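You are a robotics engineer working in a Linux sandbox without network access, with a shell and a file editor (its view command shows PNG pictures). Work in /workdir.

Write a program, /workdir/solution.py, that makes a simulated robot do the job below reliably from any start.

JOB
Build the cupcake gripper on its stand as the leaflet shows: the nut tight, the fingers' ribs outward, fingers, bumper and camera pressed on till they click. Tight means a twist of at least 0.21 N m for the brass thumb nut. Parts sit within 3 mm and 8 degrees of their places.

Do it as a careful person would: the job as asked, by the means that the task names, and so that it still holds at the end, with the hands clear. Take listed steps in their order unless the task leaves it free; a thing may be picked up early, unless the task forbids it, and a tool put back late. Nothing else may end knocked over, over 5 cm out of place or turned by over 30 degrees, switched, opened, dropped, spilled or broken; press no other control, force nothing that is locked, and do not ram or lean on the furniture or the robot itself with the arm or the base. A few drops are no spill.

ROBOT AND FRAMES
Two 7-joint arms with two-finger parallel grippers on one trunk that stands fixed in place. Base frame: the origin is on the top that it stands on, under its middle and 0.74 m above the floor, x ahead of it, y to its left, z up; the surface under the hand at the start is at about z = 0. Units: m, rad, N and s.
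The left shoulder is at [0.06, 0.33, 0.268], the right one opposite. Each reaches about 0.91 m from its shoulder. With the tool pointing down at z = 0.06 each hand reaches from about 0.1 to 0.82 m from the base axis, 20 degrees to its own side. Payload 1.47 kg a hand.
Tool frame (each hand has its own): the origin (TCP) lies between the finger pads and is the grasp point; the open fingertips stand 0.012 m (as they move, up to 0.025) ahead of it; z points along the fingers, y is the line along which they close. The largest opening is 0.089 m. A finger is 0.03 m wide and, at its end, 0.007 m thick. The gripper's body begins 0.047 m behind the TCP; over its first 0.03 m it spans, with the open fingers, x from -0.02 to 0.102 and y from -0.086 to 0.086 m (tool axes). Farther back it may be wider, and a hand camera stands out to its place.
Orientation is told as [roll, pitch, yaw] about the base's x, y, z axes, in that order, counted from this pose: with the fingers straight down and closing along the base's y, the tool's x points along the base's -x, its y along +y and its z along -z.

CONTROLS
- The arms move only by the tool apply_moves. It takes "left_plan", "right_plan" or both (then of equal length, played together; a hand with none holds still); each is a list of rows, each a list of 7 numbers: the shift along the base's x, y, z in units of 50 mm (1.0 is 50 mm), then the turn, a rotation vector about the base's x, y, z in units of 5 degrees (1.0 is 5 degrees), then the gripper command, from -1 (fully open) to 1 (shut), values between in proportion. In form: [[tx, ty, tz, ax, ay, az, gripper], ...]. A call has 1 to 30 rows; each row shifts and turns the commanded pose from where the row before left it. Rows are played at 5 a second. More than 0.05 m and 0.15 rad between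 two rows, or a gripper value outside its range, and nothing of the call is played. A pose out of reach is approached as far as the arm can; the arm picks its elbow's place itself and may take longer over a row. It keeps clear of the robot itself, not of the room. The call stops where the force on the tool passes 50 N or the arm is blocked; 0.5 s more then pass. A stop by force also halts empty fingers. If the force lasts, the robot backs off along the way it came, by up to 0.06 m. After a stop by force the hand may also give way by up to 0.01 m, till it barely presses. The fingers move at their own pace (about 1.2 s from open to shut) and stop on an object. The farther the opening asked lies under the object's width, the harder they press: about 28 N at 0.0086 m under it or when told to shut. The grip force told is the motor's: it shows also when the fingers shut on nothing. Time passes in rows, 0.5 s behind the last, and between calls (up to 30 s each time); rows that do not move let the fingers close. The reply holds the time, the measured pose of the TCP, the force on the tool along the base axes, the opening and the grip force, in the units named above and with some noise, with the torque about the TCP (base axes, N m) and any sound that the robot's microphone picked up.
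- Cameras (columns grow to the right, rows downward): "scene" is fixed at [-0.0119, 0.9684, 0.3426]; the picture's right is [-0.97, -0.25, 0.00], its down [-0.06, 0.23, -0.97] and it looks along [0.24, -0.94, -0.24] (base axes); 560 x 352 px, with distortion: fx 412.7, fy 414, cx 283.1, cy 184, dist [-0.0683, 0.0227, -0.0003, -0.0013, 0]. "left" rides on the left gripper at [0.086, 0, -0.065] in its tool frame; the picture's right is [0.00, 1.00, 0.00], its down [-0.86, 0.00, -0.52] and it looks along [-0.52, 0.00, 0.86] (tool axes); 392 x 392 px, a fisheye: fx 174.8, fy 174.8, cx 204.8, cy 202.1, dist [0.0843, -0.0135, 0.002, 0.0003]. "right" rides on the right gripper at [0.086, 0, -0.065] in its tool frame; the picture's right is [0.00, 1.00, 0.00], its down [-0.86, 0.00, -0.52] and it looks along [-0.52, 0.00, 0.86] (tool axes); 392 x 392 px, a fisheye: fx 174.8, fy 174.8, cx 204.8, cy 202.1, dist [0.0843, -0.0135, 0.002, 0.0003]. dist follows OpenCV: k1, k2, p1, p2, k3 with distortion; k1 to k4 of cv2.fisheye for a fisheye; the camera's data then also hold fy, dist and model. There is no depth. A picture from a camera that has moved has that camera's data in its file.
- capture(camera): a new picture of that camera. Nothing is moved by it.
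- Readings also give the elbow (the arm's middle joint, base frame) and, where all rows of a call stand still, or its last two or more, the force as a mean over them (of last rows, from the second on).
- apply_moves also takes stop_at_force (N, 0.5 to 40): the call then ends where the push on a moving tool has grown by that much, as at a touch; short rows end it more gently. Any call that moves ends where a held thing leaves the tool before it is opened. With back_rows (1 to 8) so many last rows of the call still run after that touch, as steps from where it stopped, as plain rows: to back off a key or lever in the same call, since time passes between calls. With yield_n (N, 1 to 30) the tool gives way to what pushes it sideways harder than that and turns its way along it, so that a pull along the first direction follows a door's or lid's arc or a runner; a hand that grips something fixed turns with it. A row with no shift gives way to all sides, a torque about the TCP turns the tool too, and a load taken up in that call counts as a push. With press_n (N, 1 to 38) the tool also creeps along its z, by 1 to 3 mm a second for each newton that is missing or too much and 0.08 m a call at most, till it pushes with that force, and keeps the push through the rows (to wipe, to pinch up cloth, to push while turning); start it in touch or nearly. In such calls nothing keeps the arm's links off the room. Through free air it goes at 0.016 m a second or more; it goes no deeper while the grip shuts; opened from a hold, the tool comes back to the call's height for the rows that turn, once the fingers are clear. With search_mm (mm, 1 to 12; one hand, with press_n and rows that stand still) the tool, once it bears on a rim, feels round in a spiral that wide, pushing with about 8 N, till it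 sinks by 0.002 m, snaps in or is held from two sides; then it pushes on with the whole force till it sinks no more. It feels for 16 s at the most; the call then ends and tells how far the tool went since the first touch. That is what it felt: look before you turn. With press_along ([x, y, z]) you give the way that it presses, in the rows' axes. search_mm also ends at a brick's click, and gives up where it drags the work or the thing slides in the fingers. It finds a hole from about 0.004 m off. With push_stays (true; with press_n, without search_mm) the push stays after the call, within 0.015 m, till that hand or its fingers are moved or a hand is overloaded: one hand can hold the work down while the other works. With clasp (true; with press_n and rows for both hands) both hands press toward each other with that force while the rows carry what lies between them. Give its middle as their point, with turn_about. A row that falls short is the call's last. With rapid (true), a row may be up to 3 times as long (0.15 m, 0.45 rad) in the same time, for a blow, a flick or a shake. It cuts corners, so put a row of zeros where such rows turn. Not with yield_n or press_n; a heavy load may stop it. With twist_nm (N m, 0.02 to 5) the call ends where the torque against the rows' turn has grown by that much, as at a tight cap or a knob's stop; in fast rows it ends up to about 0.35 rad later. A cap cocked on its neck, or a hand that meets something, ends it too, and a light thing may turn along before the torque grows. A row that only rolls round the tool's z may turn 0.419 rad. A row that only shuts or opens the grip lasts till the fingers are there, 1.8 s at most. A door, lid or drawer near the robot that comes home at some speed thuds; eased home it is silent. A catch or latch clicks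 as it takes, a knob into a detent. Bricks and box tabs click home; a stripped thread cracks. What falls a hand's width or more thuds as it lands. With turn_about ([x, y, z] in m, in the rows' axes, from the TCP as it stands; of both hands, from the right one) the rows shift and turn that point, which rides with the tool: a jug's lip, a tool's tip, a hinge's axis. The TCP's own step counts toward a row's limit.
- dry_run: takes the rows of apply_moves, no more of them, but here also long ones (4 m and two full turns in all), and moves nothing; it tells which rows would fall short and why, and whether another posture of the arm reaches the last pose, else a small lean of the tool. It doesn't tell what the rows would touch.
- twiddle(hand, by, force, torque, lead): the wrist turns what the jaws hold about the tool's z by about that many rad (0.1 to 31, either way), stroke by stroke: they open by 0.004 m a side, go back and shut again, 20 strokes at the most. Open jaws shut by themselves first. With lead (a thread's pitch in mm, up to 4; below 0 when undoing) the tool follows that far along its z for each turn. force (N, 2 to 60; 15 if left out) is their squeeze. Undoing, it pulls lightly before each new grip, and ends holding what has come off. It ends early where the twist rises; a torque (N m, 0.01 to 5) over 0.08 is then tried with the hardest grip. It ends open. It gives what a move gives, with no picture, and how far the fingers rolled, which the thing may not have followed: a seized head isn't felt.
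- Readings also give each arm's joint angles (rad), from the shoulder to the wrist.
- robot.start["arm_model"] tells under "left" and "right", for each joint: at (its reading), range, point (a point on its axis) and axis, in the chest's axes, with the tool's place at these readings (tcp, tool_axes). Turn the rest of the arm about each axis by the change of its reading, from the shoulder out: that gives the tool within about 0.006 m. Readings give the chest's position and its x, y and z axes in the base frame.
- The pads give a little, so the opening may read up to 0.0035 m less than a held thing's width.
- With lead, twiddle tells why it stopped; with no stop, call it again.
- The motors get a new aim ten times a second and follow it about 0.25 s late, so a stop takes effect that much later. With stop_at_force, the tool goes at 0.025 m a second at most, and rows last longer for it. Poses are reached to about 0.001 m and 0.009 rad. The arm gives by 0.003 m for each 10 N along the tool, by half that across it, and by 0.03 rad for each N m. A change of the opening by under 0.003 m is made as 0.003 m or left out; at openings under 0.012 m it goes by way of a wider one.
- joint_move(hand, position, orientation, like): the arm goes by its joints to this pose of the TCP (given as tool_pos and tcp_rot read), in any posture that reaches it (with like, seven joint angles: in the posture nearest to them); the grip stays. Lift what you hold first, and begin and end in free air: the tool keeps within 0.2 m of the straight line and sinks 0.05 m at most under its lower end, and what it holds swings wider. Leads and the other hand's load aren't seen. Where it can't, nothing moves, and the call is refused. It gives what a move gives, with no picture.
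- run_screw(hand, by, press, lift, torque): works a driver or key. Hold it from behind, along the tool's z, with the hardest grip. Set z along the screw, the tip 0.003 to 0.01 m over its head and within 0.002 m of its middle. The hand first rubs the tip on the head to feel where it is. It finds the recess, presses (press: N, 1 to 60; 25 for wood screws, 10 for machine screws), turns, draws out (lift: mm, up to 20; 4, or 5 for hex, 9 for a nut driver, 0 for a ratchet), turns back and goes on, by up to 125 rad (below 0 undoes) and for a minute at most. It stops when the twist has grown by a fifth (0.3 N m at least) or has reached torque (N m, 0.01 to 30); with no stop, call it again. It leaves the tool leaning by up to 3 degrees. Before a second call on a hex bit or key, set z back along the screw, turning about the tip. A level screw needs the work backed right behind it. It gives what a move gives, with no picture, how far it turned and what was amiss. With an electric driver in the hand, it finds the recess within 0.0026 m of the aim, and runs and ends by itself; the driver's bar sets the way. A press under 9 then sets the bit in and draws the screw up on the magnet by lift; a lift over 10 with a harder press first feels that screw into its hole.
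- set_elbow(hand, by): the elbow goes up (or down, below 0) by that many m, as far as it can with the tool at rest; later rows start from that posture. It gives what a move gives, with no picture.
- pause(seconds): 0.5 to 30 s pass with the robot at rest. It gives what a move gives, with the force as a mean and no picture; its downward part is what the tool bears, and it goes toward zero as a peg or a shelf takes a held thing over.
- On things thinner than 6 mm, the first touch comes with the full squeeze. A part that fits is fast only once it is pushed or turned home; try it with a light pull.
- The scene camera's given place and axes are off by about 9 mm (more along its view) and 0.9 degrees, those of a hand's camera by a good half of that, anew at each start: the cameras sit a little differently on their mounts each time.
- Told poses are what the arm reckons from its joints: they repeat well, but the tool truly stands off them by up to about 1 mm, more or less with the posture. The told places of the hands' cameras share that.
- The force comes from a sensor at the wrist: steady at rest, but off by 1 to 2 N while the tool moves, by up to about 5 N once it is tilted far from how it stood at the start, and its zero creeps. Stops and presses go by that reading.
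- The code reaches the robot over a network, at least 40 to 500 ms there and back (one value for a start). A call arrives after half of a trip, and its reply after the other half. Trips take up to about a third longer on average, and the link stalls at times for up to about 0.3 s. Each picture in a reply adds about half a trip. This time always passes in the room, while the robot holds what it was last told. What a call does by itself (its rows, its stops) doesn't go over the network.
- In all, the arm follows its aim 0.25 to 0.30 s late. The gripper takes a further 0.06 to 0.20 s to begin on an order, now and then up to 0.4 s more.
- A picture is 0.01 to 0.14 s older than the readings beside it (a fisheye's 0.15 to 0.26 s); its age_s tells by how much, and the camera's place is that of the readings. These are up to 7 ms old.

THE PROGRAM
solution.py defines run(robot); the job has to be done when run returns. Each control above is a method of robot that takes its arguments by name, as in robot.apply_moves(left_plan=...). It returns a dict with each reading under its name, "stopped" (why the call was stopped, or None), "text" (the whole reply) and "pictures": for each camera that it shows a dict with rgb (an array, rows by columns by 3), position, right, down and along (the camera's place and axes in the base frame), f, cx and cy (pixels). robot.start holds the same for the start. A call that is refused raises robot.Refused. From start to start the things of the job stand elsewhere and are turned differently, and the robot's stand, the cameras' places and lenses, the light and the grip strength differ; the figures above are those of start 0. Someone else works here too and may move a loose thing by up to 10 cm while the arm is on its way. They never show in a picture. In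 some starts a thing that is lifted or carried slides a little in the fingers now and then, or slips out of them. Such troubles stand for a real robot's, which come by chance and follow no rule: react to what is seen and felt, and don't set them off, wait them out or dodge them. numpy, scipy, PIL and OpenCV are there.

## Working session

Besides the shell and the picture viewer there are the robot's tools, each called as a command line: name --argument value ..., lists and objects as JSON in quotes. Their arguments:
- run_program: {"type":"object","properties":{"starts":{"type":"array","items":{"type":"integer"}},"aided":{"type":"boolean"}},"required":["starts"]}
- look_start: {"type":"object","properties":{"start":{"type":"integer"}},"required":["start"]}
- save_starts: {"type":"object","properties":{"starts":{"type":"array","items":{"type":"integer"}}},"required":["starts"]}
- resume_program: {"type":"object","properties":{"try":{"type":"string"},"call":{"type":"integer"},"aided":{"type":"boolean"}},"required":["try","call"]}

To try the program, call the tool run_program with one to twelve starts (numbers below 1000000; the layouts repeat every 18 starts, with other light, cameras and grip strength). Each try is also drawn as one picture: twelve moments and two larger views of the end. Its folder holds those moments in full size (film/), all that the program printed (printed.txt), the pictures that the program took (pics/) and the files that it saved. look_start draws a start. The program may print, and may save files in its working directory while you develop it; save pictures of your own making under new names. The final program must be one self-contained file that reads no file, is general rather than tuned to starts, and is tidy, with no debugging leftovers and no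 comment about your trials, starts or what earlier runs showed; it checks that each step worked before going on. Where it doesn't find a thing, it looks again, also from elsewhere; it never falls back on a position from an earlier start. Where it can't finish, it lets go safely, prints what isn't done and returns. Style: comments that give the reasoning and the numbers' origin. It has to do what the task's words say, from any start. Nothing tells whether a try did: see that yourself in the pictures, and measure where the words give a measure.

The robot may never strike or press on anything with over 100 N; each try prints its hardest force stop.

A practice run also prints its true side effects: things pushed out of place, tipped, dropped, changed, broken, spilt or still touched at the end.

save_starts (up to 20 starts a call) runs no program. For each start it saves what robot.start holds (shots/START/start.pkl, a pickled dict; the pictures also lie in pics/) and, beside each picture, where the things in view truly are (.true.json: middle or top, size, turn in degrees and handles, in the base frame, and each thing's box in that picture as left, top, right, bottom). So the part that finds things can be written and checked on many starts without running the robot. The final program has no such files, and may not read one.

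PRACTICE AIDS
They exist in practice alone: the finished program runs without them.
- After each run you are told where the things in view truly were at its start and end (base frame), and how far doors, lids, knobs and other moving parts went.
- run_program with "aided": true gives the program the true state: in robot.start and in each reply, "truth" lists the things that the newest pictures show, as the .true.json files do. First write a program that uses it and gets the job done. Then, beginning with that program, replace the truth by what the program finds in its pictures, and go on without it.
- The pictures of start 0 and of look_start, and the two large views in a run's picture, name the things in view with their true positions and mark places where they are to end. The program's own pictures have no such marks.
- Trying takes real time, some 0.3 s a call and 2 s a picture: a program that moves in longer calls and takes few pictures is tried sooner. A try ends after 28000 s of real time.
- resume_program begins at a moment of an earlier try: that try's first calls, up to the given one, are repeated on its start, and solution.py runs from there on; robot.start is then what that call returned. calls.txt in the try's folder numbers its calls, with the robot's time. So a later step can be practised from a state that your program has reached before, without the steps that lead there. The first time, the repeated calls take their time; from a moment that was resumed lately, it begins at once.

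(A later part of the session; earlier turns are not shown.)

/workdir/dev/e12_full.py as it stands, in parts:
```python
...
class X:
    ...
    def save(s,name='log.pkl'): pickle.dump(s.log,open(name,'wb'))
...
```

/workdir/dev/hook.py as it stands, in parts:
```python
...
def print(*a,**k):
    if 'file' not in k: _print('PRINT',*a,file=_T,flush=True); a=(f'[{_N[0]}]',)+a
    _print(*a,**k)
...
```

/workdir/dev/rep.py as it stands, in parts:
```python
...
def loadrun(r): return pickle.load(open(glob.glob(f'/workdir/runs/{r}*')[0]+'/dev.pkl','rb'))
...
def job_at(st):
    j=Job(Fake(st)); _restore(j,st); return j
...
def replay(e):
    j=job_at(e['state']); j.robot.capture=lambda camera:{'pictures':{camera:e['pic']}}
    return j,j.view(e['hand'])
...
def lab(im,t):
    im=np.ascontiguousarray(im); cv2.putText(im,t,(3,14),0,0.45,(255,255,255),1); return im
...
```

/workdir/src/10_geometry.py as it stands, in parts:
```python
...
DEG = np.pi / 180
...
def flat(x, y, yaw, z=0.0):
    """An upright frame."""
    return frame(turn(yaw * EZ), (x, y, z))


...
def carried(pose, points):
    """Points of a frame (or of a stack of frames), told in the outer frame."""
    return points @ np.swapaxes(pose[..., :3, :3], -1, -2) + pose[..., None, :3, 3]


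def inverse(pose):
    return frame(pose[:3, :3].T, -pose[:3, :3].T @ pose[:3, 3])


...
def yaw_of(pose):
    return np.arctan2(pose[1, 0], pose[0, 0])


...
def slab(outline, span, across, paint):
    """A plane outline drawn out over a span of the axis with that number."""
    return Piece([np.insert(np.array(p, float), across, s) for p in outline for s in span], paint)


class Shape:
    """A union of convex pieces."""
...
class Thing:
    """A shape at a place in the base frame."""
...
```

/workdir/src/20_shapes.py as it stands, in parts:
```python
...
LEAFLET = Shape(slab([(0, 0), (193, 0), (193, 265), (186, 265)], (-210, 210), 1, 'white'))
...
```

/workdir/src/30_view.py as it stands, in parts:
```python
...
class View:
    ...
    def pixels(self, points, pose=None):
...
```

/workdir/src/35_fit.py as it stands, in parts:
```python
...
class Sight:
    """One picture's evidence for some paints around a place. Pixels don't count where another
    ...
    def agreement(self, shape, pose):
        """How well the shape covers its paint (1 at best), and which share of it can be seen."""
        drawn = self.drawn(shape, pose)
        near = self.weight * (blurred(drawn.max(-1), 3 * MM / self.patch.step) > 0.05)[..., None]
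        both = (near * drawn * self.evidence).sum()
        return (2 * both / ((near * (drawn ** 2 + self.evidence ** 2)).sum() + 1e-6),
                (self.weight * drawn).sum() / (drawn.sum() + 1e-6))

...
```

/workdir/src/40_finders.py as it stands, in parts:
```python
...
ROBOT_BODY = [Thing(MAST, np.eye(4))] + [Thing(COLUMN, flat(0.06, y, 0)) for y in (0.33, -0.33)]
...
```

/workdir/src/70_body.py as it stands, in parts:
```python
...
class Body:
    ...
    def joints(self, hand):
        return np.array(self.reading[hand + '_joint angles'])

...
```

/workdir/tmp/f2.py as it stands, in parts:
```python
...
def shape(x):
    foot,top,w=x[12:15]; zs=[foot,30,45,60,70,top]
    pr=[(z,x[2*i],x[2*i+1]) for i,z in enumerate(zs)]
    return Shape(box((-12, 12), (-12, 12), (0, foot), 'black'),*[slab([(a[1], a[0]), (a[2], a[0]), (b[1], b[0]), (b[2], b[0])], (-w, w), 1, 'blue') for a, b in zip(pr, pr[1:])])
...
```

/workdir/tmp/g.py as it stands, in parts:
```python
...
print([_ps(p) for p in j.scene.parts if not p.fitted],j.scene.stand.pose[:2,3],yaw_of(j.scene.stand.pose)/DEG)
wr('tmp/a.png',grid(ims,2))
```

```bash
cd /workdir && export OMP_NUM_THREADS=1 && cat dev/hook.py; awk '/^[0-9]+ /{n=$1} n>=192 && n<=223' runs/018_start10/trace.txt | grep "^[0-9]* joint" | cut -c1-200; cat > tmp/lean2.py <<'E'
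exec(open('dev/rep.py').read())
D=loadrun('018_start10')
for e in D['log']:
    if 196<=e['n']<=224:
        j=job_at(e['state']); print(e['n'],j.body.joints('right').round(2),j.body.reading['right_elbow'] if hasattr(j.body,'reading') else '')
E
python3 tmp/lean2.py; sed -n '195,225p' runs/018_start10/calls.txt | cut -c1-100
```

```text
# ======== development hook ========
import pickle, time, traceback, json, os
_T=open('trace.txt','w'); _LOG=[]; _N=[0]; _STATES={}; _J=[None]; _T0=time.process_time()
def _tr(*a):
    print(*a,file=_T,flush=True)
class _Wrap:
    def __init__(s,r): s._r=r; s.start=r.start; s.Refused=r.Refused; s.truth=r.start.get('truth')
    def __getattr__(s,name):
        f=getattr(s._r,name)
        def g(**k):
            _N[0]+=1
            try: r=f(**k)
            except s.Refused as e:
                _N[0]-=1; _tr(_N[0],name,'REFUSED',e,k.get('hand'),np.round(k.get('position',0),3),np.round(k.get('like',0),2)); raise
            if name=='capture':
                s.truth=r.get('truth'); _tr(_N[0],'capture',k['camera']); return r
            h=k.get('hand') or ('left' if 'left_plan' in k else 'right')
            o={a:b for a,b in k.items() if 'plan' not in a and a not in('hand','position','orientation','like')}
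            if h+'_plan' in k:
                P=np.array(k[h+'_plan']); o['n']=len(P); o['d']=(P[:,:3].sum(0)*50).round(1).tolist(); o['g']=round(float(P[0,6]),2)
            if 'like' in k: o['dq']=round(float(abs(np.array(k['like'])-r[h+'_joint angles']).max()),2); o['q']=np.round(r[h+'_joint angles'],1).tolist()
            ex=[l.replace('the force on the tool changed by as much as was asked','FORCE').split('; the commanded')[0][:150] for l in r['text'].split('\n') if not l.startswith(('left_','right_','chest','time_s')) and 'joints allow' not in l]
            if h+'_tool_pos' in r:
                _tr(_N[0],name[:5],h[0],' '.join(f'{a[:6]}={b}' for a,b in o.items()),'p',(np.array(r[h+'_tool_pos'])*1000).round(1).tolist(),'r',np.degrees(r[h+'_tcp_rot']).round(1).tolist(),'F',r[h+'_contact_force'],'Tz',r[h+'_ft_torque'][2],'w',round(r[h+'_width']*1000,1),r[h+'_grasp_force'],*ex)
            else: _tr(_N[0],name,ex)
            return r
        return g
def _state(j):
    s=j.scene; b=j.body
    return pickle.loads(pickle.dumps(dict(stand=s.stand and s.stand.pose,leaflet=s.leaflet and s.leaflet.pose,board=s.board and s.board.pose,seen=s.seen,bare=s.bare,
        parts=[(p.kind.name,{k:v for k,v in vars(p).items() if k not in('kind','shape')}) for p in s.parts],
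        held=j.held and (j.held[0],j.held[1].kind.name,j.held[1].kind.pinches.index(j.held[2]),j.held[3]),
        body={k:v for k,v in vars(b).items() if k not in('robot','arms','reading')},reading={k:v for k,v in b.reading.items() if k not in('pictures',)},
        job={k:v for k,v in vars(j).items() if k not in('robot','body','scene','held')},start={k:j.robot.start[k] for k in('arm_model','chest position','chest axes')})))
def _restore(j,st):
    s=j.scene
    s.stand,s.leaflet,s.board=[None if st[k] is None else Thing(S,st[k]) for k,S in(('stand',STAND),('leaflet',LEAFLET),('board',BOARD))]
    s.seen,s.bare=st['seen'].copy(),st['bare'].copy(); s.parts=[]
    for n,d in st['parts']:
        p=Part(KINDS[n],d['pose'],0); vars(p).update(d); s.parts.append(p)
    vars(j.body).update(st['body']); j.body.reading=st['reading']; vars(j).update(st['job'])
    h=st['held']; j.held=h and (h[0],Part(KINDS[h[1]],np.eye(4),0),KINDS[h[1]].pinches[h[2]],h[3])
def _after(cls,name,fn):
    old=getattr(cls,name)
    def new(self,*a,**k):
        r=old(self,*a,**k); fn(self,r,*a,**k); return r
    setattr(cls,name,new)
def _before(cls,name,fn):
    old=getattr(cls,name)
    def new(self,*a,**k):
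        fn(self,*a,**k); return old(self,*a,**k)
    setattr(cls,name,new)
def _ps(p): return f"{p.kind.name}@{(p.middle*1000).round(1).tolist()} y{yaw_of(p.pose)/DEG:.0f} r{p.kind.rest_of(p.pose)} d{p.seen_from:.2f}"
def _err(p,truth):
    T=[t for t in truth or [] if t['name'].endswith(p.kind.name) or (p.kind.name in('hub','disc','nut') and p.kind.name in t['name'])]
    if not T: return ''
    t=min(T,key=lambda t:np.linalg.norm(t['centre']-p.middle))
    return f" truth{((t['centre']-p.middle)*1000).round(1).tolist()} yaw{t['yaw']} tilt{t['tilt']}"
def _saw(b,v,hand,picture=None):
    j=_J[0]; _LOG.append(dict(n=_N[0],hand=hand,pic=v.data,state=_state(j),truth=j.robot.truth))
_after(Body,'view',_saw)
def _held_err(j,v,hand):
    if j.held:
        h,p,_,g=j.held; q=Part(p.kind,j.body.tool(h)@inverse(g),0); _tr('    HELD',_ps(q),'tilt%.0f'%(np.arccos(q.pose[2,2].clip(-1,1))/DEG),_err(q,j.robot.truth))
_after(Body,'view',lambda b,v,hand,picture=None:_held_err(_J[0],v,hand))
_old_update=Scene.update
def _update(s,v):
    was={p:p.pose for p in s.parts}; t=time.process_time(); _old_update(s,v); truth=_J[0].robot.truth
    for p in was:
        if p not in s.parts: _tr('    - lost',_ps(p))
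    for p in s.parts:
        if p not in was: _tr('    + new',_ps(p),_err(p,truth))
        elif was[p] is not p.pose and (p.seen_from<0.2 or np.linalg.norm(p.pose-was[p])>0.3): _tr('    ~',_ps(p),'by %.1f'%(1000*np.linalg.norm(carried(p.pose,p.shape.corners)-carried(was[p],p.shape.corners),axis=1).max()),_err(p,truth))
    if time.process_time()-t>4: _tr('    update %.1fs'%(time.process_time()-t))
Scene.update=_update
def _chosen(j,r,step):
    p,m=r; lean=np.arccos(-m.take.tool[2,2].clip(-1,1))/DEG
    _tr(f"CHOSE {_ps(p)} {m.take.hand} pinch{p.kind.pinches.index(m.pinch)} lean{lean:.0f} open{m.take.opening*1000:.0f} cost{m.take.cost:.1f}/{m.leave.cost:.1f} final={m.final} goal{(m.goal[:3,3]*1000).round(1).tolist()} cpu{time.process_time()-_T0:.0f}")
_after(Job,'choose',_chosen)
def _mark(j,step):
    _STATES[_N[0]]=_state(j); _tr('STATE',_N[0],step.kind.name)
_before(Job,'choose',_mark)
_after(Job,'find_stand',lambda j,r:_tr('STAND',(j.scene.stand.pose[:2,3]*1000).round(1),round(yaw_of(j.scene.stand.pose)/DEG,1),'bias',(j.body.bias['left']*1000).round(1),'corr',[(c[:3,3]*1000).round(1).tolist() for c in j.body.correction.values()],'leaflet',j.scene.leaflet and j.scene.leaflet.pose[:2,3].round(3),'board',j.scene.board and j.scene.board.pose[:2,3].round(3)))
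_after(Scene,'shows_fitted',lambda s,r,part,view:_tr('INSPECT',r,_ps(part),np.round(np.array(s.sight(view,part.kind,part.middle,part,level=part.pose[2,3]+0.012).agreement(part.shape,part.pose),float),2),_err(part,_J[0].robot.truth),'hub',_ps(s.of_kind(KINDS['hub'],True)[0]),_err(s.of_kind(KINDS['hub'],True)[0],_J[0].robot.truth)))
_print=print
def print(*a,**k):
    if 'file' not in k: _print('PRINT',*a,file=_T,flush=True); a=(f'[{_N[0]}]',)+a
    _print(*a,**k)
_old_init=Job.__init__
def _init(j,robot):
    st=None
    if RESUME:
        st=pickle.load(open(f'/workdir/runs/{RESUME[0]}/dev.pkl','rb'))['states'][RESUME[1]]; robot.start.update(st['start']); _N[0]=RESUME[1]
    _old_init(j,robot); _J[0]=j
    if st: _restore(j,st)
Job.__init__=_init
if STOP:
    def _stop(j,step):
        if step.kind.name==STOP: raise GiveUp('dev stop')
    _before(Job,'fit',_stop)
_run=run
def run(robot):
    try: _run(_Wrap(robot))
    except Exception: print(traceback.format_exc()[-1500:])
    finally:
        print('calls',_N[0],'pics',len(_LOG),'cpu %.0f'%(time.process_time()-_T0)); pickle.dump(dict(log=_LOG,states=_STATES,end=_state(_J[0])),open('dev.pkl','wb'))
194 joint r dq=0.01 q=[0.1, 1.0, 0.3, 1.2, -0.7, 0.6, -0.5] p [823.5, -145.5, 108.9] r [29.8, 10.4, -111.4] F [-0.6, 0.2, 1.1] Tz -0.03 w 60.0 0.1
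195 joint r dq=0.04 q=[-0.1, 1.0, 0.5, 1.2, -1.3, 0.5, -2.0] p [848.3, -150.1, 135.9] r [0.2, -45.1, -3.4] F [-0.9, 0.1, 1.2] Tz -0.02 w 60.0 0.1
196 joint r dq=0.05 q=[-0.0, 1.1, 0.5, 1.1, -1.4, 0.4, -1.9] p [849.4, -150.7, 77.5] r [0.1, -45.1, -3.3] F [-0.7, 0.0, 1.1] Tz -0.01 w 60.0 0.1
202 joint r dq=0.02 q=[0.3, 0.9, -0.1, 1.2, -0.7, 0.3, 0.9] p [850.5, -149.0, 132.9] r [0.1, 45.0, 176.0] F [-1.3, 0.3, 1.5] Tz -0.03 w 70.8 0.0 hardest press of base, trunk or arm so far: 50 N stops 
203 joint r dq=0.03 q=[0.3, 1.1, -0.1, 1.2, -0.7, 0.2, 1.0] p [851.1, -148.6, 74.8] r [0.0, 45.0, 175.9] F [-0.9, 0.3, 1.5] Tz -0.04 w 70.8 0.1 hardest press of base, trunk or arm so far: 50 N stops s
205 joint r dq=0.01 q=[0.3, 0.9, -0.1, 1.2, -0.6, 0.3, 0.9] p [851.9, -148.8, 134.8] r [0.1, 44.8, 175.9] F [-1.6, -0.2, 0.5] Tz 0.02 w 70.8 0.0 hardest press of base, trunk or arm so far: 50 N stops 
206 joint r dq=0.02 q=[-0.1, 1.1, 0.5, 1.2, -1.4, 0.4, 1.2] p [846.8, -152.0, 74.2] r [-0.2, 44.9, 176.9] F [-1.1, 0.1, 1.4] Tz -0.02 w 70.8 0.0 hardest press of base, trunk or arm so far: 50 N stops 
211 joint r dq=0.03 q=[-0.2, 1.1, 0.6, 1.2, -2.0, 0.5, 1.7] p [839.7, -149.0, 64.1] r [-0.5, 54.9, 175.5] F [-1.1, -0.4, 0.9] Tz 0.04 w 70.8 0.0 hardest press of base, trunk or arm so far: 53 N stops 
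216 joint r dq=0.02 q=[0.3, 0.9, -0.1, 1.3, -2.2, 0.3, 2.4] p [832.8, -150.4, 113.1] r [0.2, 64.8, 177.3] F [-1.2, 0.0, 1.9] Tz 0.0 w 70.8 0.0 hardest press of base, trunk or arm so far: 55 N stops so
217 joint r dq=0.04 q=[0.3, 1.0, -0.0, 1.2, -2.3, 0.3, 2.5] p [833.7, -149.9, 54.3] r [0.1, 64.9, 177.2] F [-1.0, 0.1, 2.0] Tz -0.02 w 70.8 0.0 hardest press of base, trunk or arm so far: 55 N stops s
198 [-0.05  1.1   0.46  1.14 -1.4   0.44 -1.91] [0.3428, -0.3201, 0.358]
201 [-0.02  1.11  0.44  1.12 -1.38  0.47 -1.89] [0.344, -0.3139, 0.357]
204 [ 0.3   1.05 -0.14  1.18 -0.68  0.2   0.98] [0.33, -0.2531, 0.3679]
207 [-0.07  1.1   0.48  1.15 -1.43  0.45  1.24] [0.343, -0.3239, 0.359]
210 [-0.05  1.1   0.46  1.16 -1.42  0.44  1.26] [0.3431, -0.3213, 0.3601]
212 [-0.15  1.13  0.63  1.23 -2.03  0.53  1.71] [0.3452, -0.3418, 0.3539]
215 [-0.14  1.13  0.61  1.23 -2.02  0.52  1.72] [0.345, -0.34, 0.3552]
218 [ 0.26  1.03 -0.02  1.24 -2.29  0.35  2.47] [0.3298, -0.2602, 0.373]
223 [ 0.26  1.02 -0.01  1.27 -2.3   0.38  2.48] [0.328, -0.26, 0.378]
195 340.3 s joint_move
196 342.1 s joint_move
197 344.5 s apply_moves
198 344.7 s capture
199 348.0 s apply_moves
200 349.6 s apply_moves
201 349.7 s capture
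202 357.6 s joint_move
203 359.4 s joint_move
204 359.6 s capture
205 365.2 s joint_move
206 367.1 s joint_move
207 367.3 s capture
208 370.7 s apply_moves
209 372.8 s apply_moves
210 373.0 s capture
211 380.6 s joint_move
212 380.8 s capture
213 384.6 s apply_moves
214 386.2 s apply_moves
215 386.4 s capture
216 396.6 s joint_move
217 397.7 s joint_move
218 397.8 s capture
219 401.1 s apply_moves
220 402.2 s apply_moves
221 404.8 s apply_moves
222 406.5 s apply_moves
223 406.7 s capture
224 415.9 s joint_move
225 417.6 s joint_move
```

View /workdir/runs/018_start10/film/09_401s.png

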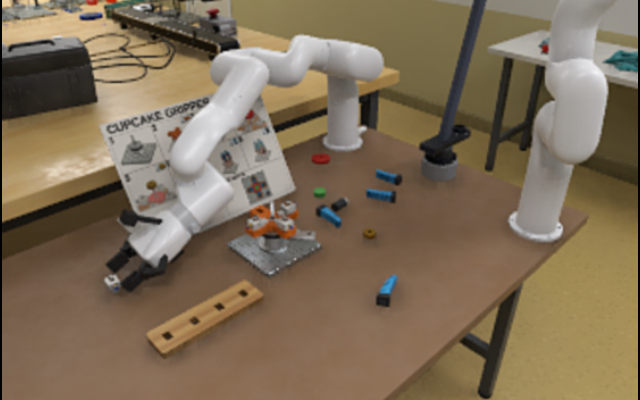

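View /workdir/runs/018_start10/film.png

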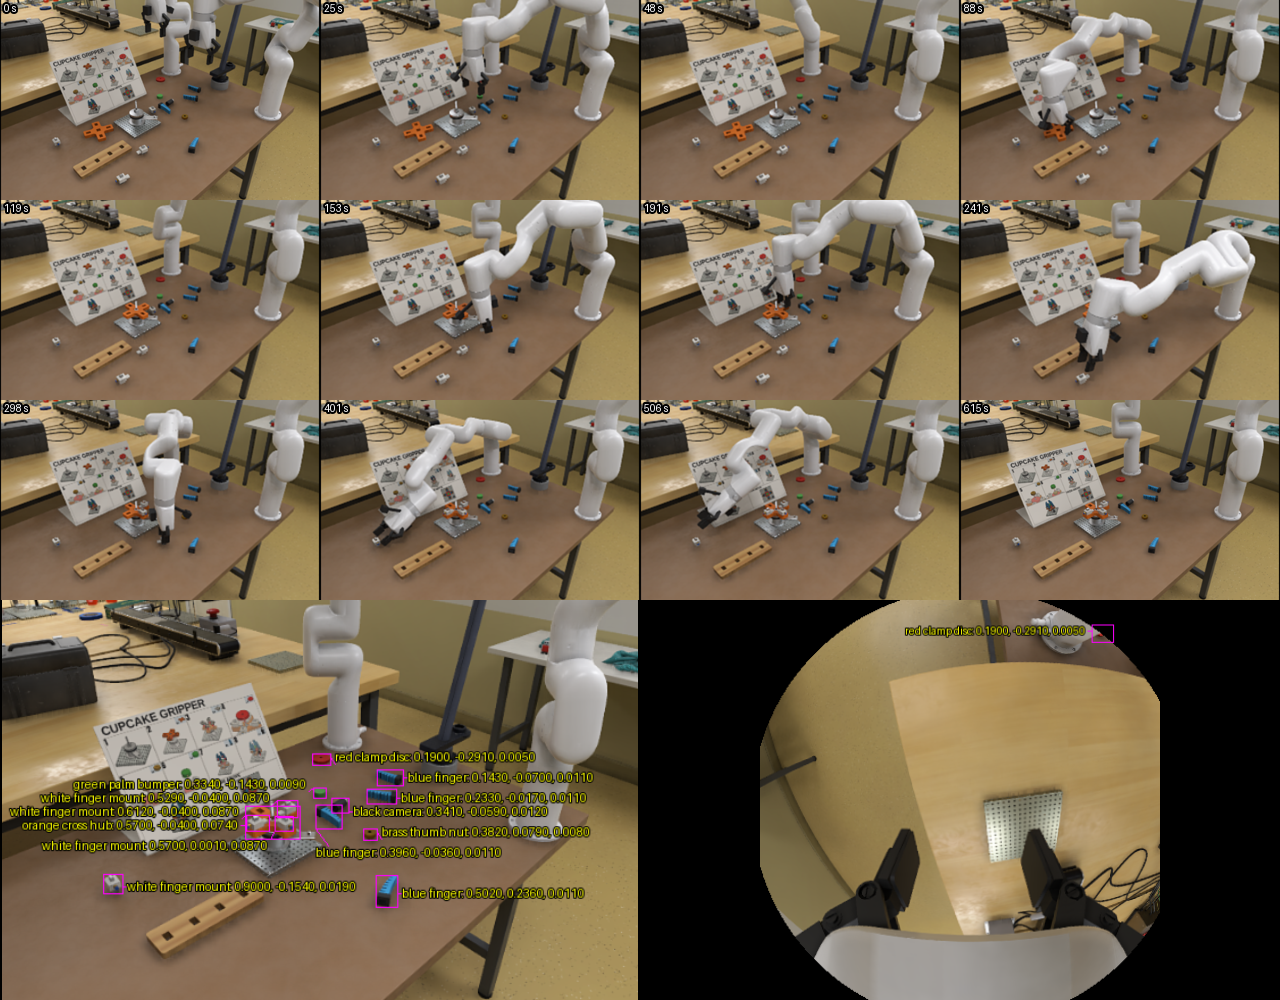

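```bash
cd /workdir && cp solution.py tmp/solution_dev_keep.py && cat > solution.py <<'E'
import numpy as np
def run(robot):
    def show(r):
        ex=[l[:200] for l in r['text'].split('\n') if not l.startswith(('left_','right_','chest','time_s'))]
        print(np.round(np.array(r['right_tool_pos'])*1000,1),r['right_joint angles'],r['right_elbow'],ex)
    show(robot.start)
    for i in range(10):
        r=robot.apply_moves(right_plan=[[3.5/50,0,-3.4/50,0,0,0,-0.59]]*1,stop_at_force=5); show(r)
        if r['stopped']: break
E
```

```text
(no output)
```

resume_program --try "018_start10" --call 197

```text
start 10: the program ran to its end; ended at 351 s after 6 calls; force stops 0; side effects: none; picture: runs/019_start10/film.png
truly, at the start (base frame, m): orange cross hub middle [0.73, -0.107, 0.008], turned 162.0 degrees; white finger mount middle [0.675, 0.125, 0.019], turned 172.0 degrees; white finger mount middle [0.9, -0.154, 0.019], turned 87.0 degrees; white finger mount middle [0.46, -0.061, 0.019], turned 77.0 degrees; white finger mount middle [0.818, 0.188, 0.019], turned -7.0 degrees; red clamp disc middle [0.19, -0.291, 0.005], turned 53.0 degrees; brass thumb nut middle [0.382, 0.079, 0.008], turned 57.0 degrees; green palm bumper middle [0.334, -0.143, 0.009], turned 175.0 degrees; black camera middle [0.341, -0.059, 0.012], turned -174.0 degrees; blue finger middle [0.502, 0.236, 0.011], turned -59.0 degrees; blue finger middle [0.143, -0.07, 0.011], turned 17.0 degrees; blue finger middle [0.233, -0.017, 0.011], turned 35.0 degrees; blue finger middle [0.396, -0.036, 0.011], turned -177.0 degrees; cupcake gripper leaflet middle [0.572, -0.312, 0.133], turned -180.0 degrees
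truly, at the end (base frame, m): orange cross hub middle [0.57, -0.04, 0.074], turned 180.0 degrees; white finger mount middle [0.57, 0.001, 0.087], turned 90.0 degrees; white finger mount middle [0.9, -0.154, 0.019], turned 87.0 degrees; white finger mount middle [0.529, -0.04, 0.087], turned -180.0 degrees; white finger mount middle [0.612, -0.04, 0.087], turned 0.0 degrees; red clamp disc middle [0.19, -0.291, 0.005], turned 53.0 degrees; brass thumb nut middle [0.382, 0.079, 0.008], turned 57.0 degrees; green palm bumper middle [0.334, -0.143, 0.009], turned 175.0 degrees; black camera middle [0.341, -0.059, 0.012], turned -174.0 degrees; blue finger middle [0.502, 0.236, 0.011], turned -59.0 degrees; blue finger middle [0.143, -0.07, 0.011], turned 17.0 degrees; blue finger middle [0.233, -0.017, 0.011], turned 35.0 degrees; blue finger middle [0.396, -0.036, 0.011], turned -177.0 degrees; parts board middle [0.805, 0.05, 0.008], turned 180.0 degrees; cupcake gripper leaflet middle [0.572, -0.306, 0.133], turned 179.0 degrees
[ 849.1 -150.7   76.3] [-0.047, 1.103, 0.459, 1.136, -1.4, 0.445, -1.906] [0.343, -0.3201, 0.3581] ["right joints allow a turn about the tool's z of: [6.283, -1.047]"]
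[ 852.3 -150.    73.2] [-0.042, 1.122, 0.459, 1.112, -1.395, 0.447, -1.918] [0.345, -0.319, 0.3529] ["right joints allow a turn about the tool's z of: [6.283, -1.047]"]
[ 855.5 -149.9   69.6] [-0.038, 1.141, 0.461, 1.086, -1.389, 0.449, -1.932] [0.347, -0.3179, 0.347] ["right joints allow a turn about the tool's z of: [6.283, -1.047]"]
[ 858.8 -150.5   66.2] [-0.033, 1.164, 0.463, 1.058, -1.381, 0.45, -1.948] [0.3481, -0.3161, 0.3409] ["right joints allow a turn about the tool's z of: [6.283, -1.047]"]
[ 862.4 -150.6   63.1] [-0.028, 1.185, 0.464, 1.028, -1.374, 0.452, -1.963] [0.35, -0.315, 0.3351] ["right joints allow a turn about the tool's z of: [6.283, -1.047]"]
[ 866.9 -152.2   63.3] [-0.024, 1.204, 0.468, 0.997, -1.365, 0.456, -1.981] [0.3511, -0.313, 0.329] ["right joints allow a turn about the tool's z of: [6.283, -1.047]", 'the right forearm leant on something, up to 20 N']
[ 871.  -160.6   80.9] [-0.038, 1.173, 0.468, 1.011, -1.356, 0.456, -1.993] [0.3493, -0.3172, 0.338] ["right joints allow a turn about the tool's z of: [6.283, -1.047]", 'the right forearm leant on something, up to 52 N', 'hardest press of base, trunk or arm so far: 70 N', 'stops so far: 1', 'stopped in row 1 (right hand): the arm was blocked (upper arm on something outside); the commanded pose is now the measured one']
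```

```bash
cd /workdir && export OMP_NUM_THREADS=1 && grep -n "def overlay" -A16 dev/load.py; sed -n '/^def find_leaflet/,/^def find_board/p' src/40_finders.py; sed -n '1,75p' src/30_view.py
```

```text
5:def overlay(patch,things,col=(255,255,0),zoom=1,gain=1.0):
6-    im=cv2.resize(np.clip(patch.rgb*gain,0,255).astype('u1'),None,fx=zoom,fy=zoom,interpolation=cv2.INTER_CUBIC)
7-    for t in things:
8-        for p in t.shape.pieces:
9-            P=carried(t.pose,p.corners); S=(patch.spots(P)+0.5)*zoom-0.5
10-            if len(S)<len(P): continue
11-            S=np.round(S.clip(-5000,5000)*16).astype(int); h=p.hull; eye=(patch.view.eye-t.pose[:3,3])@t.pose[:3,:3]
12-            front=h.equations[:,:3]@eye+h.equations[:,3]>0
13-            for i,s in enumerate(h.simplices):
14-                for k,j in enumerate(h.neighbors[i]):
15-                    c=h.equations[i,:3]@h.equations[j,:3]
16-                    if front[i] and (not front[j] or c<0.8):
17-                        a,b=np.delete(s,k); cv2.line(im,tuple(S[a].tolist()),tuple(S[b].tolist()),col,1,cv2.LINE_AA,4)
18-    return im
19-def toolpose(r,h): return frame(Rotation.from_euler('xyz',r[h+'_tcp_rot']).as_matrix()@np.diag([-1.,1,-1]),r[h+'_tool_pos'])
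20-def truepose(t):
21-    k=[k for n,k in KINDS.items() if t['name'].endswith(n) or (n=='hub' and 'hub' in t['name'])][0]; c=np.array(t['centre']); a=t['yaw']*DEG
def find_leaflet(views, stand):
    """The leaflet faces the stand, so the nearest point of the largest pale area is on its foot."""
    known, best = ROBOT_BODY + [stand], (0, None)
    for view in views:
        patch, free = map_of(view, 0, 5 * MM, known, 20 * MM)
        labels, count = ndimage.label(ndimage.binary_opening(free & (patch.evidence('white') > 0.5), iterations=4))
        for index in range(1, count + 1):
            points = patch.points(*np.nonzero(labels == index)[::-1]) - stand.pose[:3, 3]
            away = np.linalg.norm(points, axis=1)
            area = (away < 0.4).sum() * patch.step ** 2
            if area > max(best[0], 0.015):
                best = area, points[away < away.min() + 15 * MM].mean(0)
    if best[1] is None:
        return None
    pose = flat(*(stand.pose[:2, 3] + best[1][:2]), np.arctan2(best[1][1], best[1][0]))
    sights = [Sight(view, pose[:3, 3], 0.4, ['white'], known, size=128) for view in views]
    sights = sorted(sights, key=lambda s: -s.agreement(LEAFLET, pose)[1])[:4]
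    for _ in range(3):
        pose = refine(sights, LEAFLET, pose)[0]
    return Thing(LEAFLET, pose) if max(s.agreement(LEAFLET, pose)[0] for s in sights) > 0.7 else None


def find_board(views, known):


# --------------------------------------------------------------------------
# Pictures
# --------------------------------------------------------------------------

class View:
    """A picture of a hand's fisheye, with the camera's frame (right, down, along)."""

    def __init__(self, picture, correction=np.eye(4)):
        self.data = picture
        self.rgb = np.asarray(picture['rgb'], np.float32)
        self.told = frame(np.column_stack([picture[k] for k in ('right', 'down', 'along')]),
                          picture['position'])
        self.pose = self.told @ correction
        self.own = []               # the robot's moving parts, as they stood
        self.table = self.table_colour()

    @property
    def eye(self):
        return self.pose[:3, 3]

    def pixels(self, points, pose=None):
        pose = self.pose if pose is None else pose
        rays = (points - pose[:3, 3]) @ pose[:3, :3]
        across = np.hypot(rays[..., 0], rays[..., 1]) + 1e-12
        angle = np.arctan2(across, rays[..., 2])
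        bent = angle * np.polyval([*self.data['dist'][::-1], 1], angle ** 2) / across
        return np.stack([self.data['cx'] + self.data['f'] * bent * rays[..., 0],
                         self.data['cy'] + self.data['fy'] * bent * rays[..., 1]], -1)

    def colours(self, points):
        """The colours in which a grid of points appears, and where the lens shows them at all."""
        spots = self.pixels(points).astype(np.float32)
        radius = np.hypot(spots[..., 0] - self.data['cx'], spots[..., 1] - self.data['cy'])
        # The round picture of the lens fades out from about 198 px off its middle.
        shown = (radius < 197) & (spots > 1).all(-1) & (spots < np.array(self.rgb.shape[1::-1]) - 2).all(-1)
        return cv2.remap(self.rgb, spots, None, cv2.INTER_CUBIC).clip(0), shown

    def table_colour(self):
        """The brown of the table top. All colours are judged against it, which takes
        out the light and the camera's cast."""
        spread = np.linspace(-1.2, 1.2, 50) * max(self.eye[2], 0.2)
        ground = np.stack([*np.meshgrid(spread, spread), np.zeros((50, 50))], -1) + self.eye * (1, 1, 0)
        rgb, shown = self.colours(ground)
        red, green, blue = rgb.transpose(2, 0, 1)
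        brown = shown & (green > 45) & (abs(red - 1.27 * green) < 0.17 * green) \
            & (abs(blue - 0.76 * green) < 0.13 * green)
        return np.median(rgb[brown if brown.sum() > 30 else shown], axis=0) + 1e-3


class Patch:
    """What a view shows around a point, redrawn on a plane through that point."""

    def __init__(self, view, centre, half, size, level=False):
        self.view, self.centre, self.size, self.step = view, np.array(centre), size, 2 * half / size
        along = -EZ if level else unit(centre - view.eye)
        right = EX if level else unit(np.cross(view.pose[:3, 1], along))
        self.axes = np.column_stack([right, np.cross(along, right), along])
        self.foot = (self.centre - view.eye) @ self.axes
        rows, cols = np.indices((size, size))
        self.rgb, self.shown = view.colours(self.points(cols, rows))

    def points(self, cols, rows):
        offsets = (np.stack([cols, rows], -1) - (self.size - 1) / 2) * self.step
        return self.centre + offsets @ self.axes[:, :2].T

    def spots(self, points):
        """Columns and rows of points; those that aren't in front are left out."""
        rays = (points - self.view.eye) @ self.axes
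        rays = rays[rays[:, 2] > 0.02 * self.foot[2]]
        return (rays[:, :2] * self.foot[2] / rays[:, 2:] - self.foot[:2]) / self.step + (self.size - 1) / 2

    def fill(self, image, points, colour, zoom=1):
        spots = (self.spots(points) + 0.5) * zoom - 0.5
```

```bash
cd /workdir && export OMP_NUM_THREADS=1 && cat > tmp/leaf.py <<'E'
exec(open('dev/rep.py').read())
D=loadrun('018_start10'); L=Thing(LEAFLET,D['end']['leaflet'])
def draw(v,things,z=2):
    im=cv2.resize(v.rgb.clip(0,255).astype('u1'),None,fx=z,fy=z,interpolation=cv2.INTER_CUBIC)
    for t in things:
        for p in t.shape.pieces:
            P=carried(t.pose,p.corners); h=p.hull
            for i,s in enumerate(h.simplices):
                for k,j in enumerate(h.neighbors[i]):
                    if h.equations[i,:3]@h.equations[j,:3]<0.99:
                        a,b=np.delete(s,k); S=(v.pixels(np.linspace(P[a],P[b],20))+0.5)*z-0.5
                        cv2.polylines(im,[np.round(S*16).astype(np.int32)],False,(255,255,0),1,cv2.LINE_AA,4)
    return im
c=[]
for e in D['log']:
    j,v=replay(e); top=carried(L.pose,np.array([[0.19,-0.21,0.265],[0.19,0.21,0.265],[0,-0.21,0],[0,0.21,0]]))
    px=v.pixels(top); ok=(np.hypot(px[:,0]-204,px[:,1]-202)<185).sum()
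    if ok>=3: c.append((e['n'],v.eye.round(2),v))
for n,eye,v in c: print(n,eye)
c.sort(key=lambda t:t[1][0]); pick=[c[0],c[len(c)//3],c[-3],c[-1]]
im=[lab(draw(v,[L]),str(n)+str(eye)) for n,eye,v in pick]
Image.fromarray(np.vstack([np.hstack(im[:2]),np.hstack(im[2:])])).save('tmp/a.png')
E
sed -i '1a from PIL import Image' tmp/leaf.py; python3 tmp/leaf.py | tail -20
```

```text
0 [ 0.28 -0.13  0.43]Traceback (most recent call last):
  File "/workdir/tmp/leaf.py", line 21, in <module>
    c.sort(key=lambda t:t[1][0]); pick=[c[0],c[len(c)//3],c[-3],c[-1]]
                                                          ~^^^^
IndexError: list index out of range
```

View /workdir/tmp/a.png

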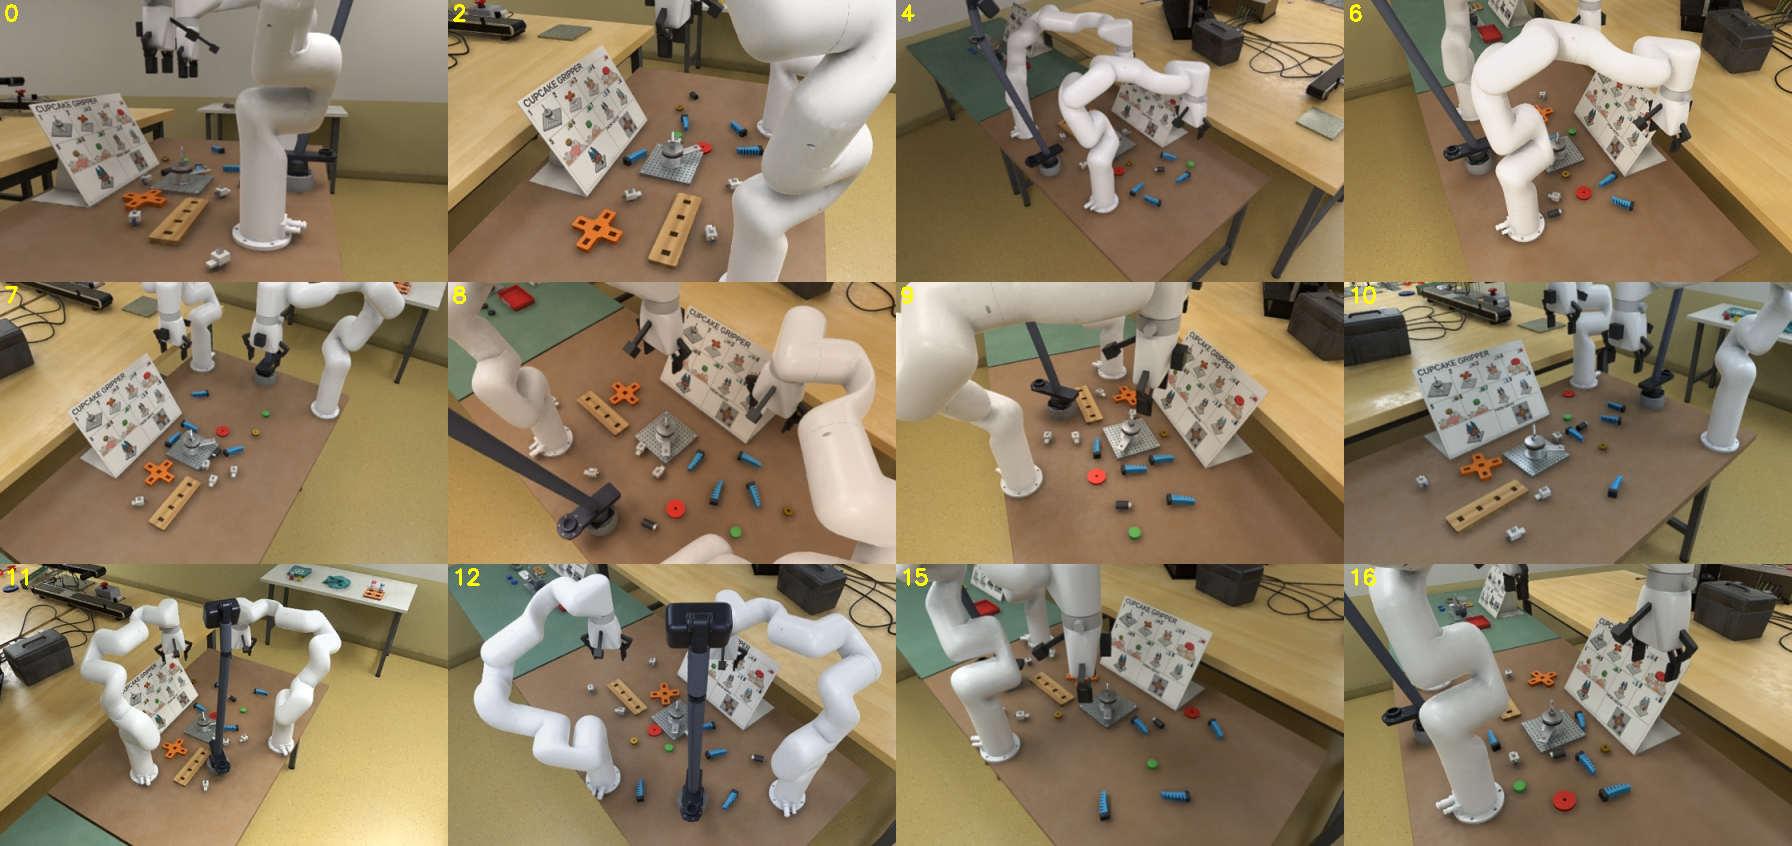

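```bash
cd /workdir && export OMP_NUM_THREADS=1 && cat > tmp/leaf.py <<'E'
exec(open('dev/rep.py').read())
from PIL import Image
import json
ims=[]
for s in (0,2,6,9,7,16):
    st=pickle.load(open(f'shots/{s}/start.pkl','rb')); p=st['pictures']['scene']
    T=[t for t in (lambda d:d if isinstance(d,list) else d['things'])(json.load(open(f'shots/{s}/pics/000_scene.true.json'))) if 'leaf' in t['name']][0]
    pose=flat(*T['centre'][:2],(T['yaw']+90)*DEG)@flat(-0.0965,0,0)
    R=np.array([p['right'],p['down'],p['along']]); K=np.array([[p['f'],0,p['cx']],[0,p['fy'],p['cy']],[0,0,1]])
    z=4; im=cv2.resize(np.asarray(p['rgb']),None,fx=z,fy=z,interpolation=cv2.INTER_CUBIC)
    pr=lambda P:(cv2.projectPoints((P-p['position'])@R.T,np.zeros(3),np.zeros(3),K,np.array(p['dist']))[0][:,0]+0.5)*z-0.5
    pc=LEAFLET.pieces[0]; P=carried(pose,pc.corners); h=pc.hull
    for i,sx in enumerate(h.simplices):
        for k,j in enumerate(h.neighbors[i]):
            if h.equations[i,:3]@h.equations[j,:3]<0.99:
                a,b=np.delete(sx,k); cv2.polylines(im,[np.round(pr(np.linspace(P[a],P[b],8))*16).astype(np.int32)],False,(0,255,255),1,cv2.LINE_AA,4)
    c=pr(P).mean(0).astype(int); im=np.pad(im,((500,500),(500,500),(0,0)))[c[1]+500-450:c[1]+500+350,c[0]+500-400:c[0]+500+400]
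    ims.append(lab(cv2.resize(im,(560,560),interpolation=cv2.INTER_AREA),str(s)))
Image.fromarray(np.vstack([np.hstack(ims[:3]),np.hstack(ims[3:])])).save('tmp/a.png')
E
python3 tmp/leaf.py
```

```text
(no output)
```

View /workdir/tmp/a.png

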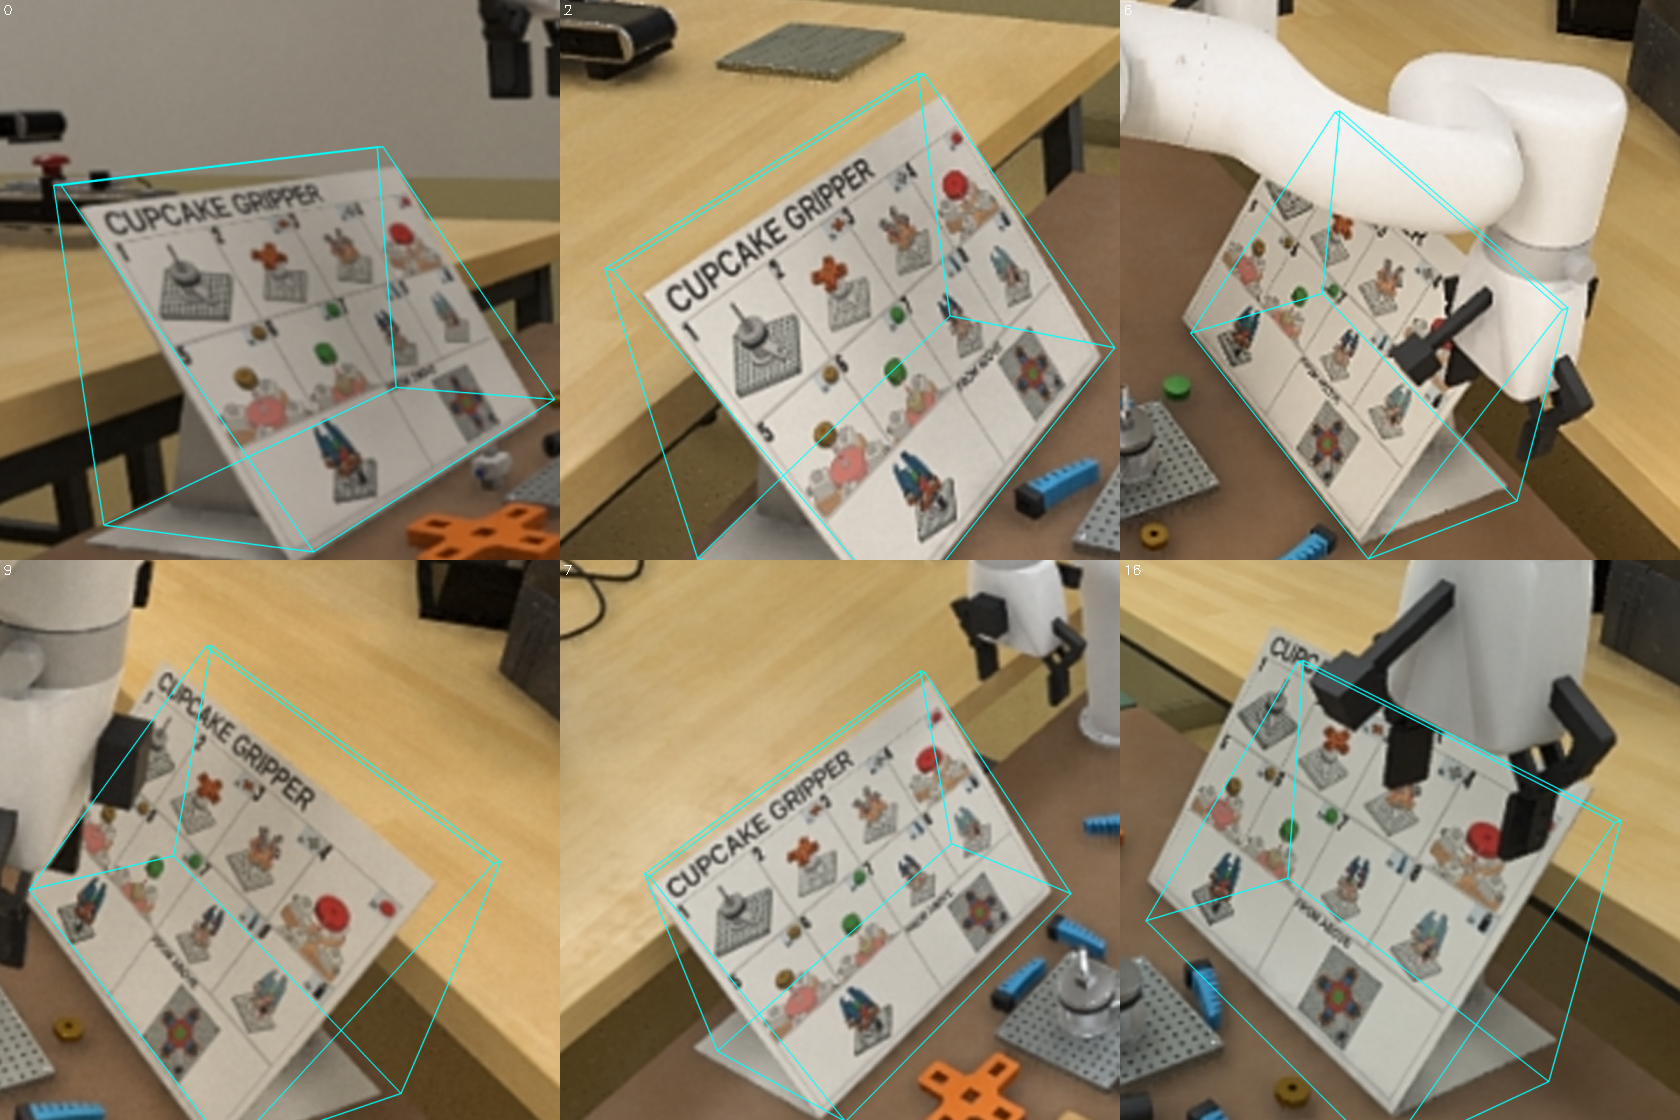

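```bash
cd /workdir && export OMP_NUM_THREADS=1 && cat > tmp/leaf2.py <<'E'
exec(open('dev/rep.py').read())
import sys
res={}
for run in ('018_start10','018_start11','018_start12','018_start13','018_start15','018_start16','018_start17'):
    D=loadrun(run); T=next(t for e in D['log'] for t in e['truth'] or [] if 'leaf' in t['name'])
    pose=flat(*T['centre'][:2],(T['yaw']+90)*DEG)@flat(-0.0965,0,0)
    print(run,'found-true',((inverse(pose)@D['end']['leaflet'])[:2,3]*1000).round(),round(yaw_of(inverse(pose)@D['end']['leaflet'])/DEG,1))
    S=[]
    for e in D['log'][26:60:2]:
        j,v=replay(e); S.append(Sight(v,carried(pose,np.array([[0.1,0,0.13]]))[0],0.35,['white'],ROBOT_BODY+[j.scene.stand],size=200))
    S=sorted(S,key=lambda s:-s.agreement(LEAFLET,pose)[1])[:8]
    print({r:round(float(np.mean([s.agreement(Shape(slab([(0,0),(193,0),(r+4,265),(r,265)],(-210,210),1,'white')),pose)[0] for s in S])),3) for r in (110,120,130,140,150,160,186)})
E
python3 tmp/leaf2.py; sed -n '/^class Sight/,/^def refine/p' src/35_fit.py
```

```text
018_start10 found-true [-4. -1.] 1.3
{110: 0.969, 120: 0.969, 130: 0.969, 140: 0.969, 150: 0.969, 160: 0.969, 186: 0.969}
018_start11 found-true [-4. -0.] -0.2
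{110: 0.723, 120: 0.721, 130: 0.719, 140: 0.716, 150: 0.711, 160: 0.707, 186: 0.697}
018_start12 found-true [-1. -5.] 2.1
{110: 0.941, 120: 0.943, 130: 0.944, 140: 0.945, 150: 0.946, 160: 0.945, 186: 0.943}
018_start13 found-true [-2.  0.] 0.1
{110: 0.897, 120: 0.897, 130: 0.898, 140: 0.898, 150: 0.895, 160: 0.888, 186: 0.871}
018_start15 found-true [-3.  2.] -1.5
{110: 0.87, 120: 0.871, 130: 0.871, 140: 0.872, 150: 0.872, 160: 0.871, 186: 0.87}
018_start16 found-true [-2. -1.] 1.1
{110: 0.937, 120: 0.938, 130: 0.939, 140: 0.94, 150: 0.94, 160: 0.939, 186: 0.938}
018_start17 found-true [-5. -4.] 1.3
{110: 0.924, 120: 0.926, 130: 0.927, 140: 0.928, 150: 0.927, 160: 0.925, 186: 0.923}
class Sight:
    """One picture's evidence for some paints around a place. Pixels don't count where another
    thing could hide the shape (it reaches above `level`) or be taken for it."""

    def __init__(self, view, centre, half, paints, others, level=0.0, size=None):
        pixel = np.linalg.norm(centre - view.eye) / view.data['f']
        self.patch = Patch(view, centre, half, size or int(np.clip(2.4 * half / pixel, 48, 128)))
        self.paints, self.softness = paints, 0.9 * pixel / self.patch.step
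        self.evidence = np.dstack([self.patch.evidence(p) for p in paints])
        free = self.patch.shown & ~self.patch.cover(view.own, 2 * MM + 2 * pixel)

        def disturbs(paint):
            alike = 'grey' if paint in GREYS else paint
            return lambda piece, top: top > level + 3 * MM or shows_as(piece.paint, alike)
        self.weight = np.dstack([free & ~self.patch.cover(others, 0.5 * MM + 1.5 * pixel, disturbs(p))
                                 for p in paints]).astype(np.float32)

    def drawn(self, shape, pose):
        return blurred(self.patch.draw(shape, pose, self.paints), self.softness)

    def misfit(self, shape, pose):
        return self.weight * (self.drawn(shape, pose) - self.evidence)

    def agreement(self, shape, pose):
        """How well the shape covers its paint (1 at best), and which share of it can be seen."""
        drawn = self.drawn(shape, pose)
        near = self.weight * (blurred(drawn.max(-1), 3 * MM / self.patch.step) > 0.05)[..., None]
        both = (near * drawn * self.evidence).sum()
        return (2 * both / ((near * (drawn ** 2 + self.evidence ** 2)).sum() + 1e-6),
                (self.weight * drawn).sum() / (drawn.sum() + 1e-6))

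    def best_shift(self, shape, pose):
        """The pose moved over the table to where it covers most paint, and what it gains."""
        reach = self.patch.size // 4
        gain = np.pad(self.weight * (2 * self.evidence - 1), ((reach, reach), (reach, reach), (0, 0)))
        scores = cv2.matchTemplate(gain, self.patch.draw(shape, pose, self.paints), cv2.TM_CCORR)
        row, col = np.unravel_index(scores.argmax(), scores.shape)
        middle, eye = carried(pose, shape.middle), self.patch.view.eye
        ray = self.patch.points(*(self.patch.spots(middle)[0] + (col - reach, row - reach))) - eye
        return shifted(pose, eye + ray * (middle[0, 2] - eye[2]) / ray[2] - middle[0]), scores.max()


ON_TABLE = np.eye(6)[[0, 1, 5]]     # freedoms as (shift, turn): along x and y, about z


def refine(sights, shape, pose, freedoms=ON_TABLE):
```

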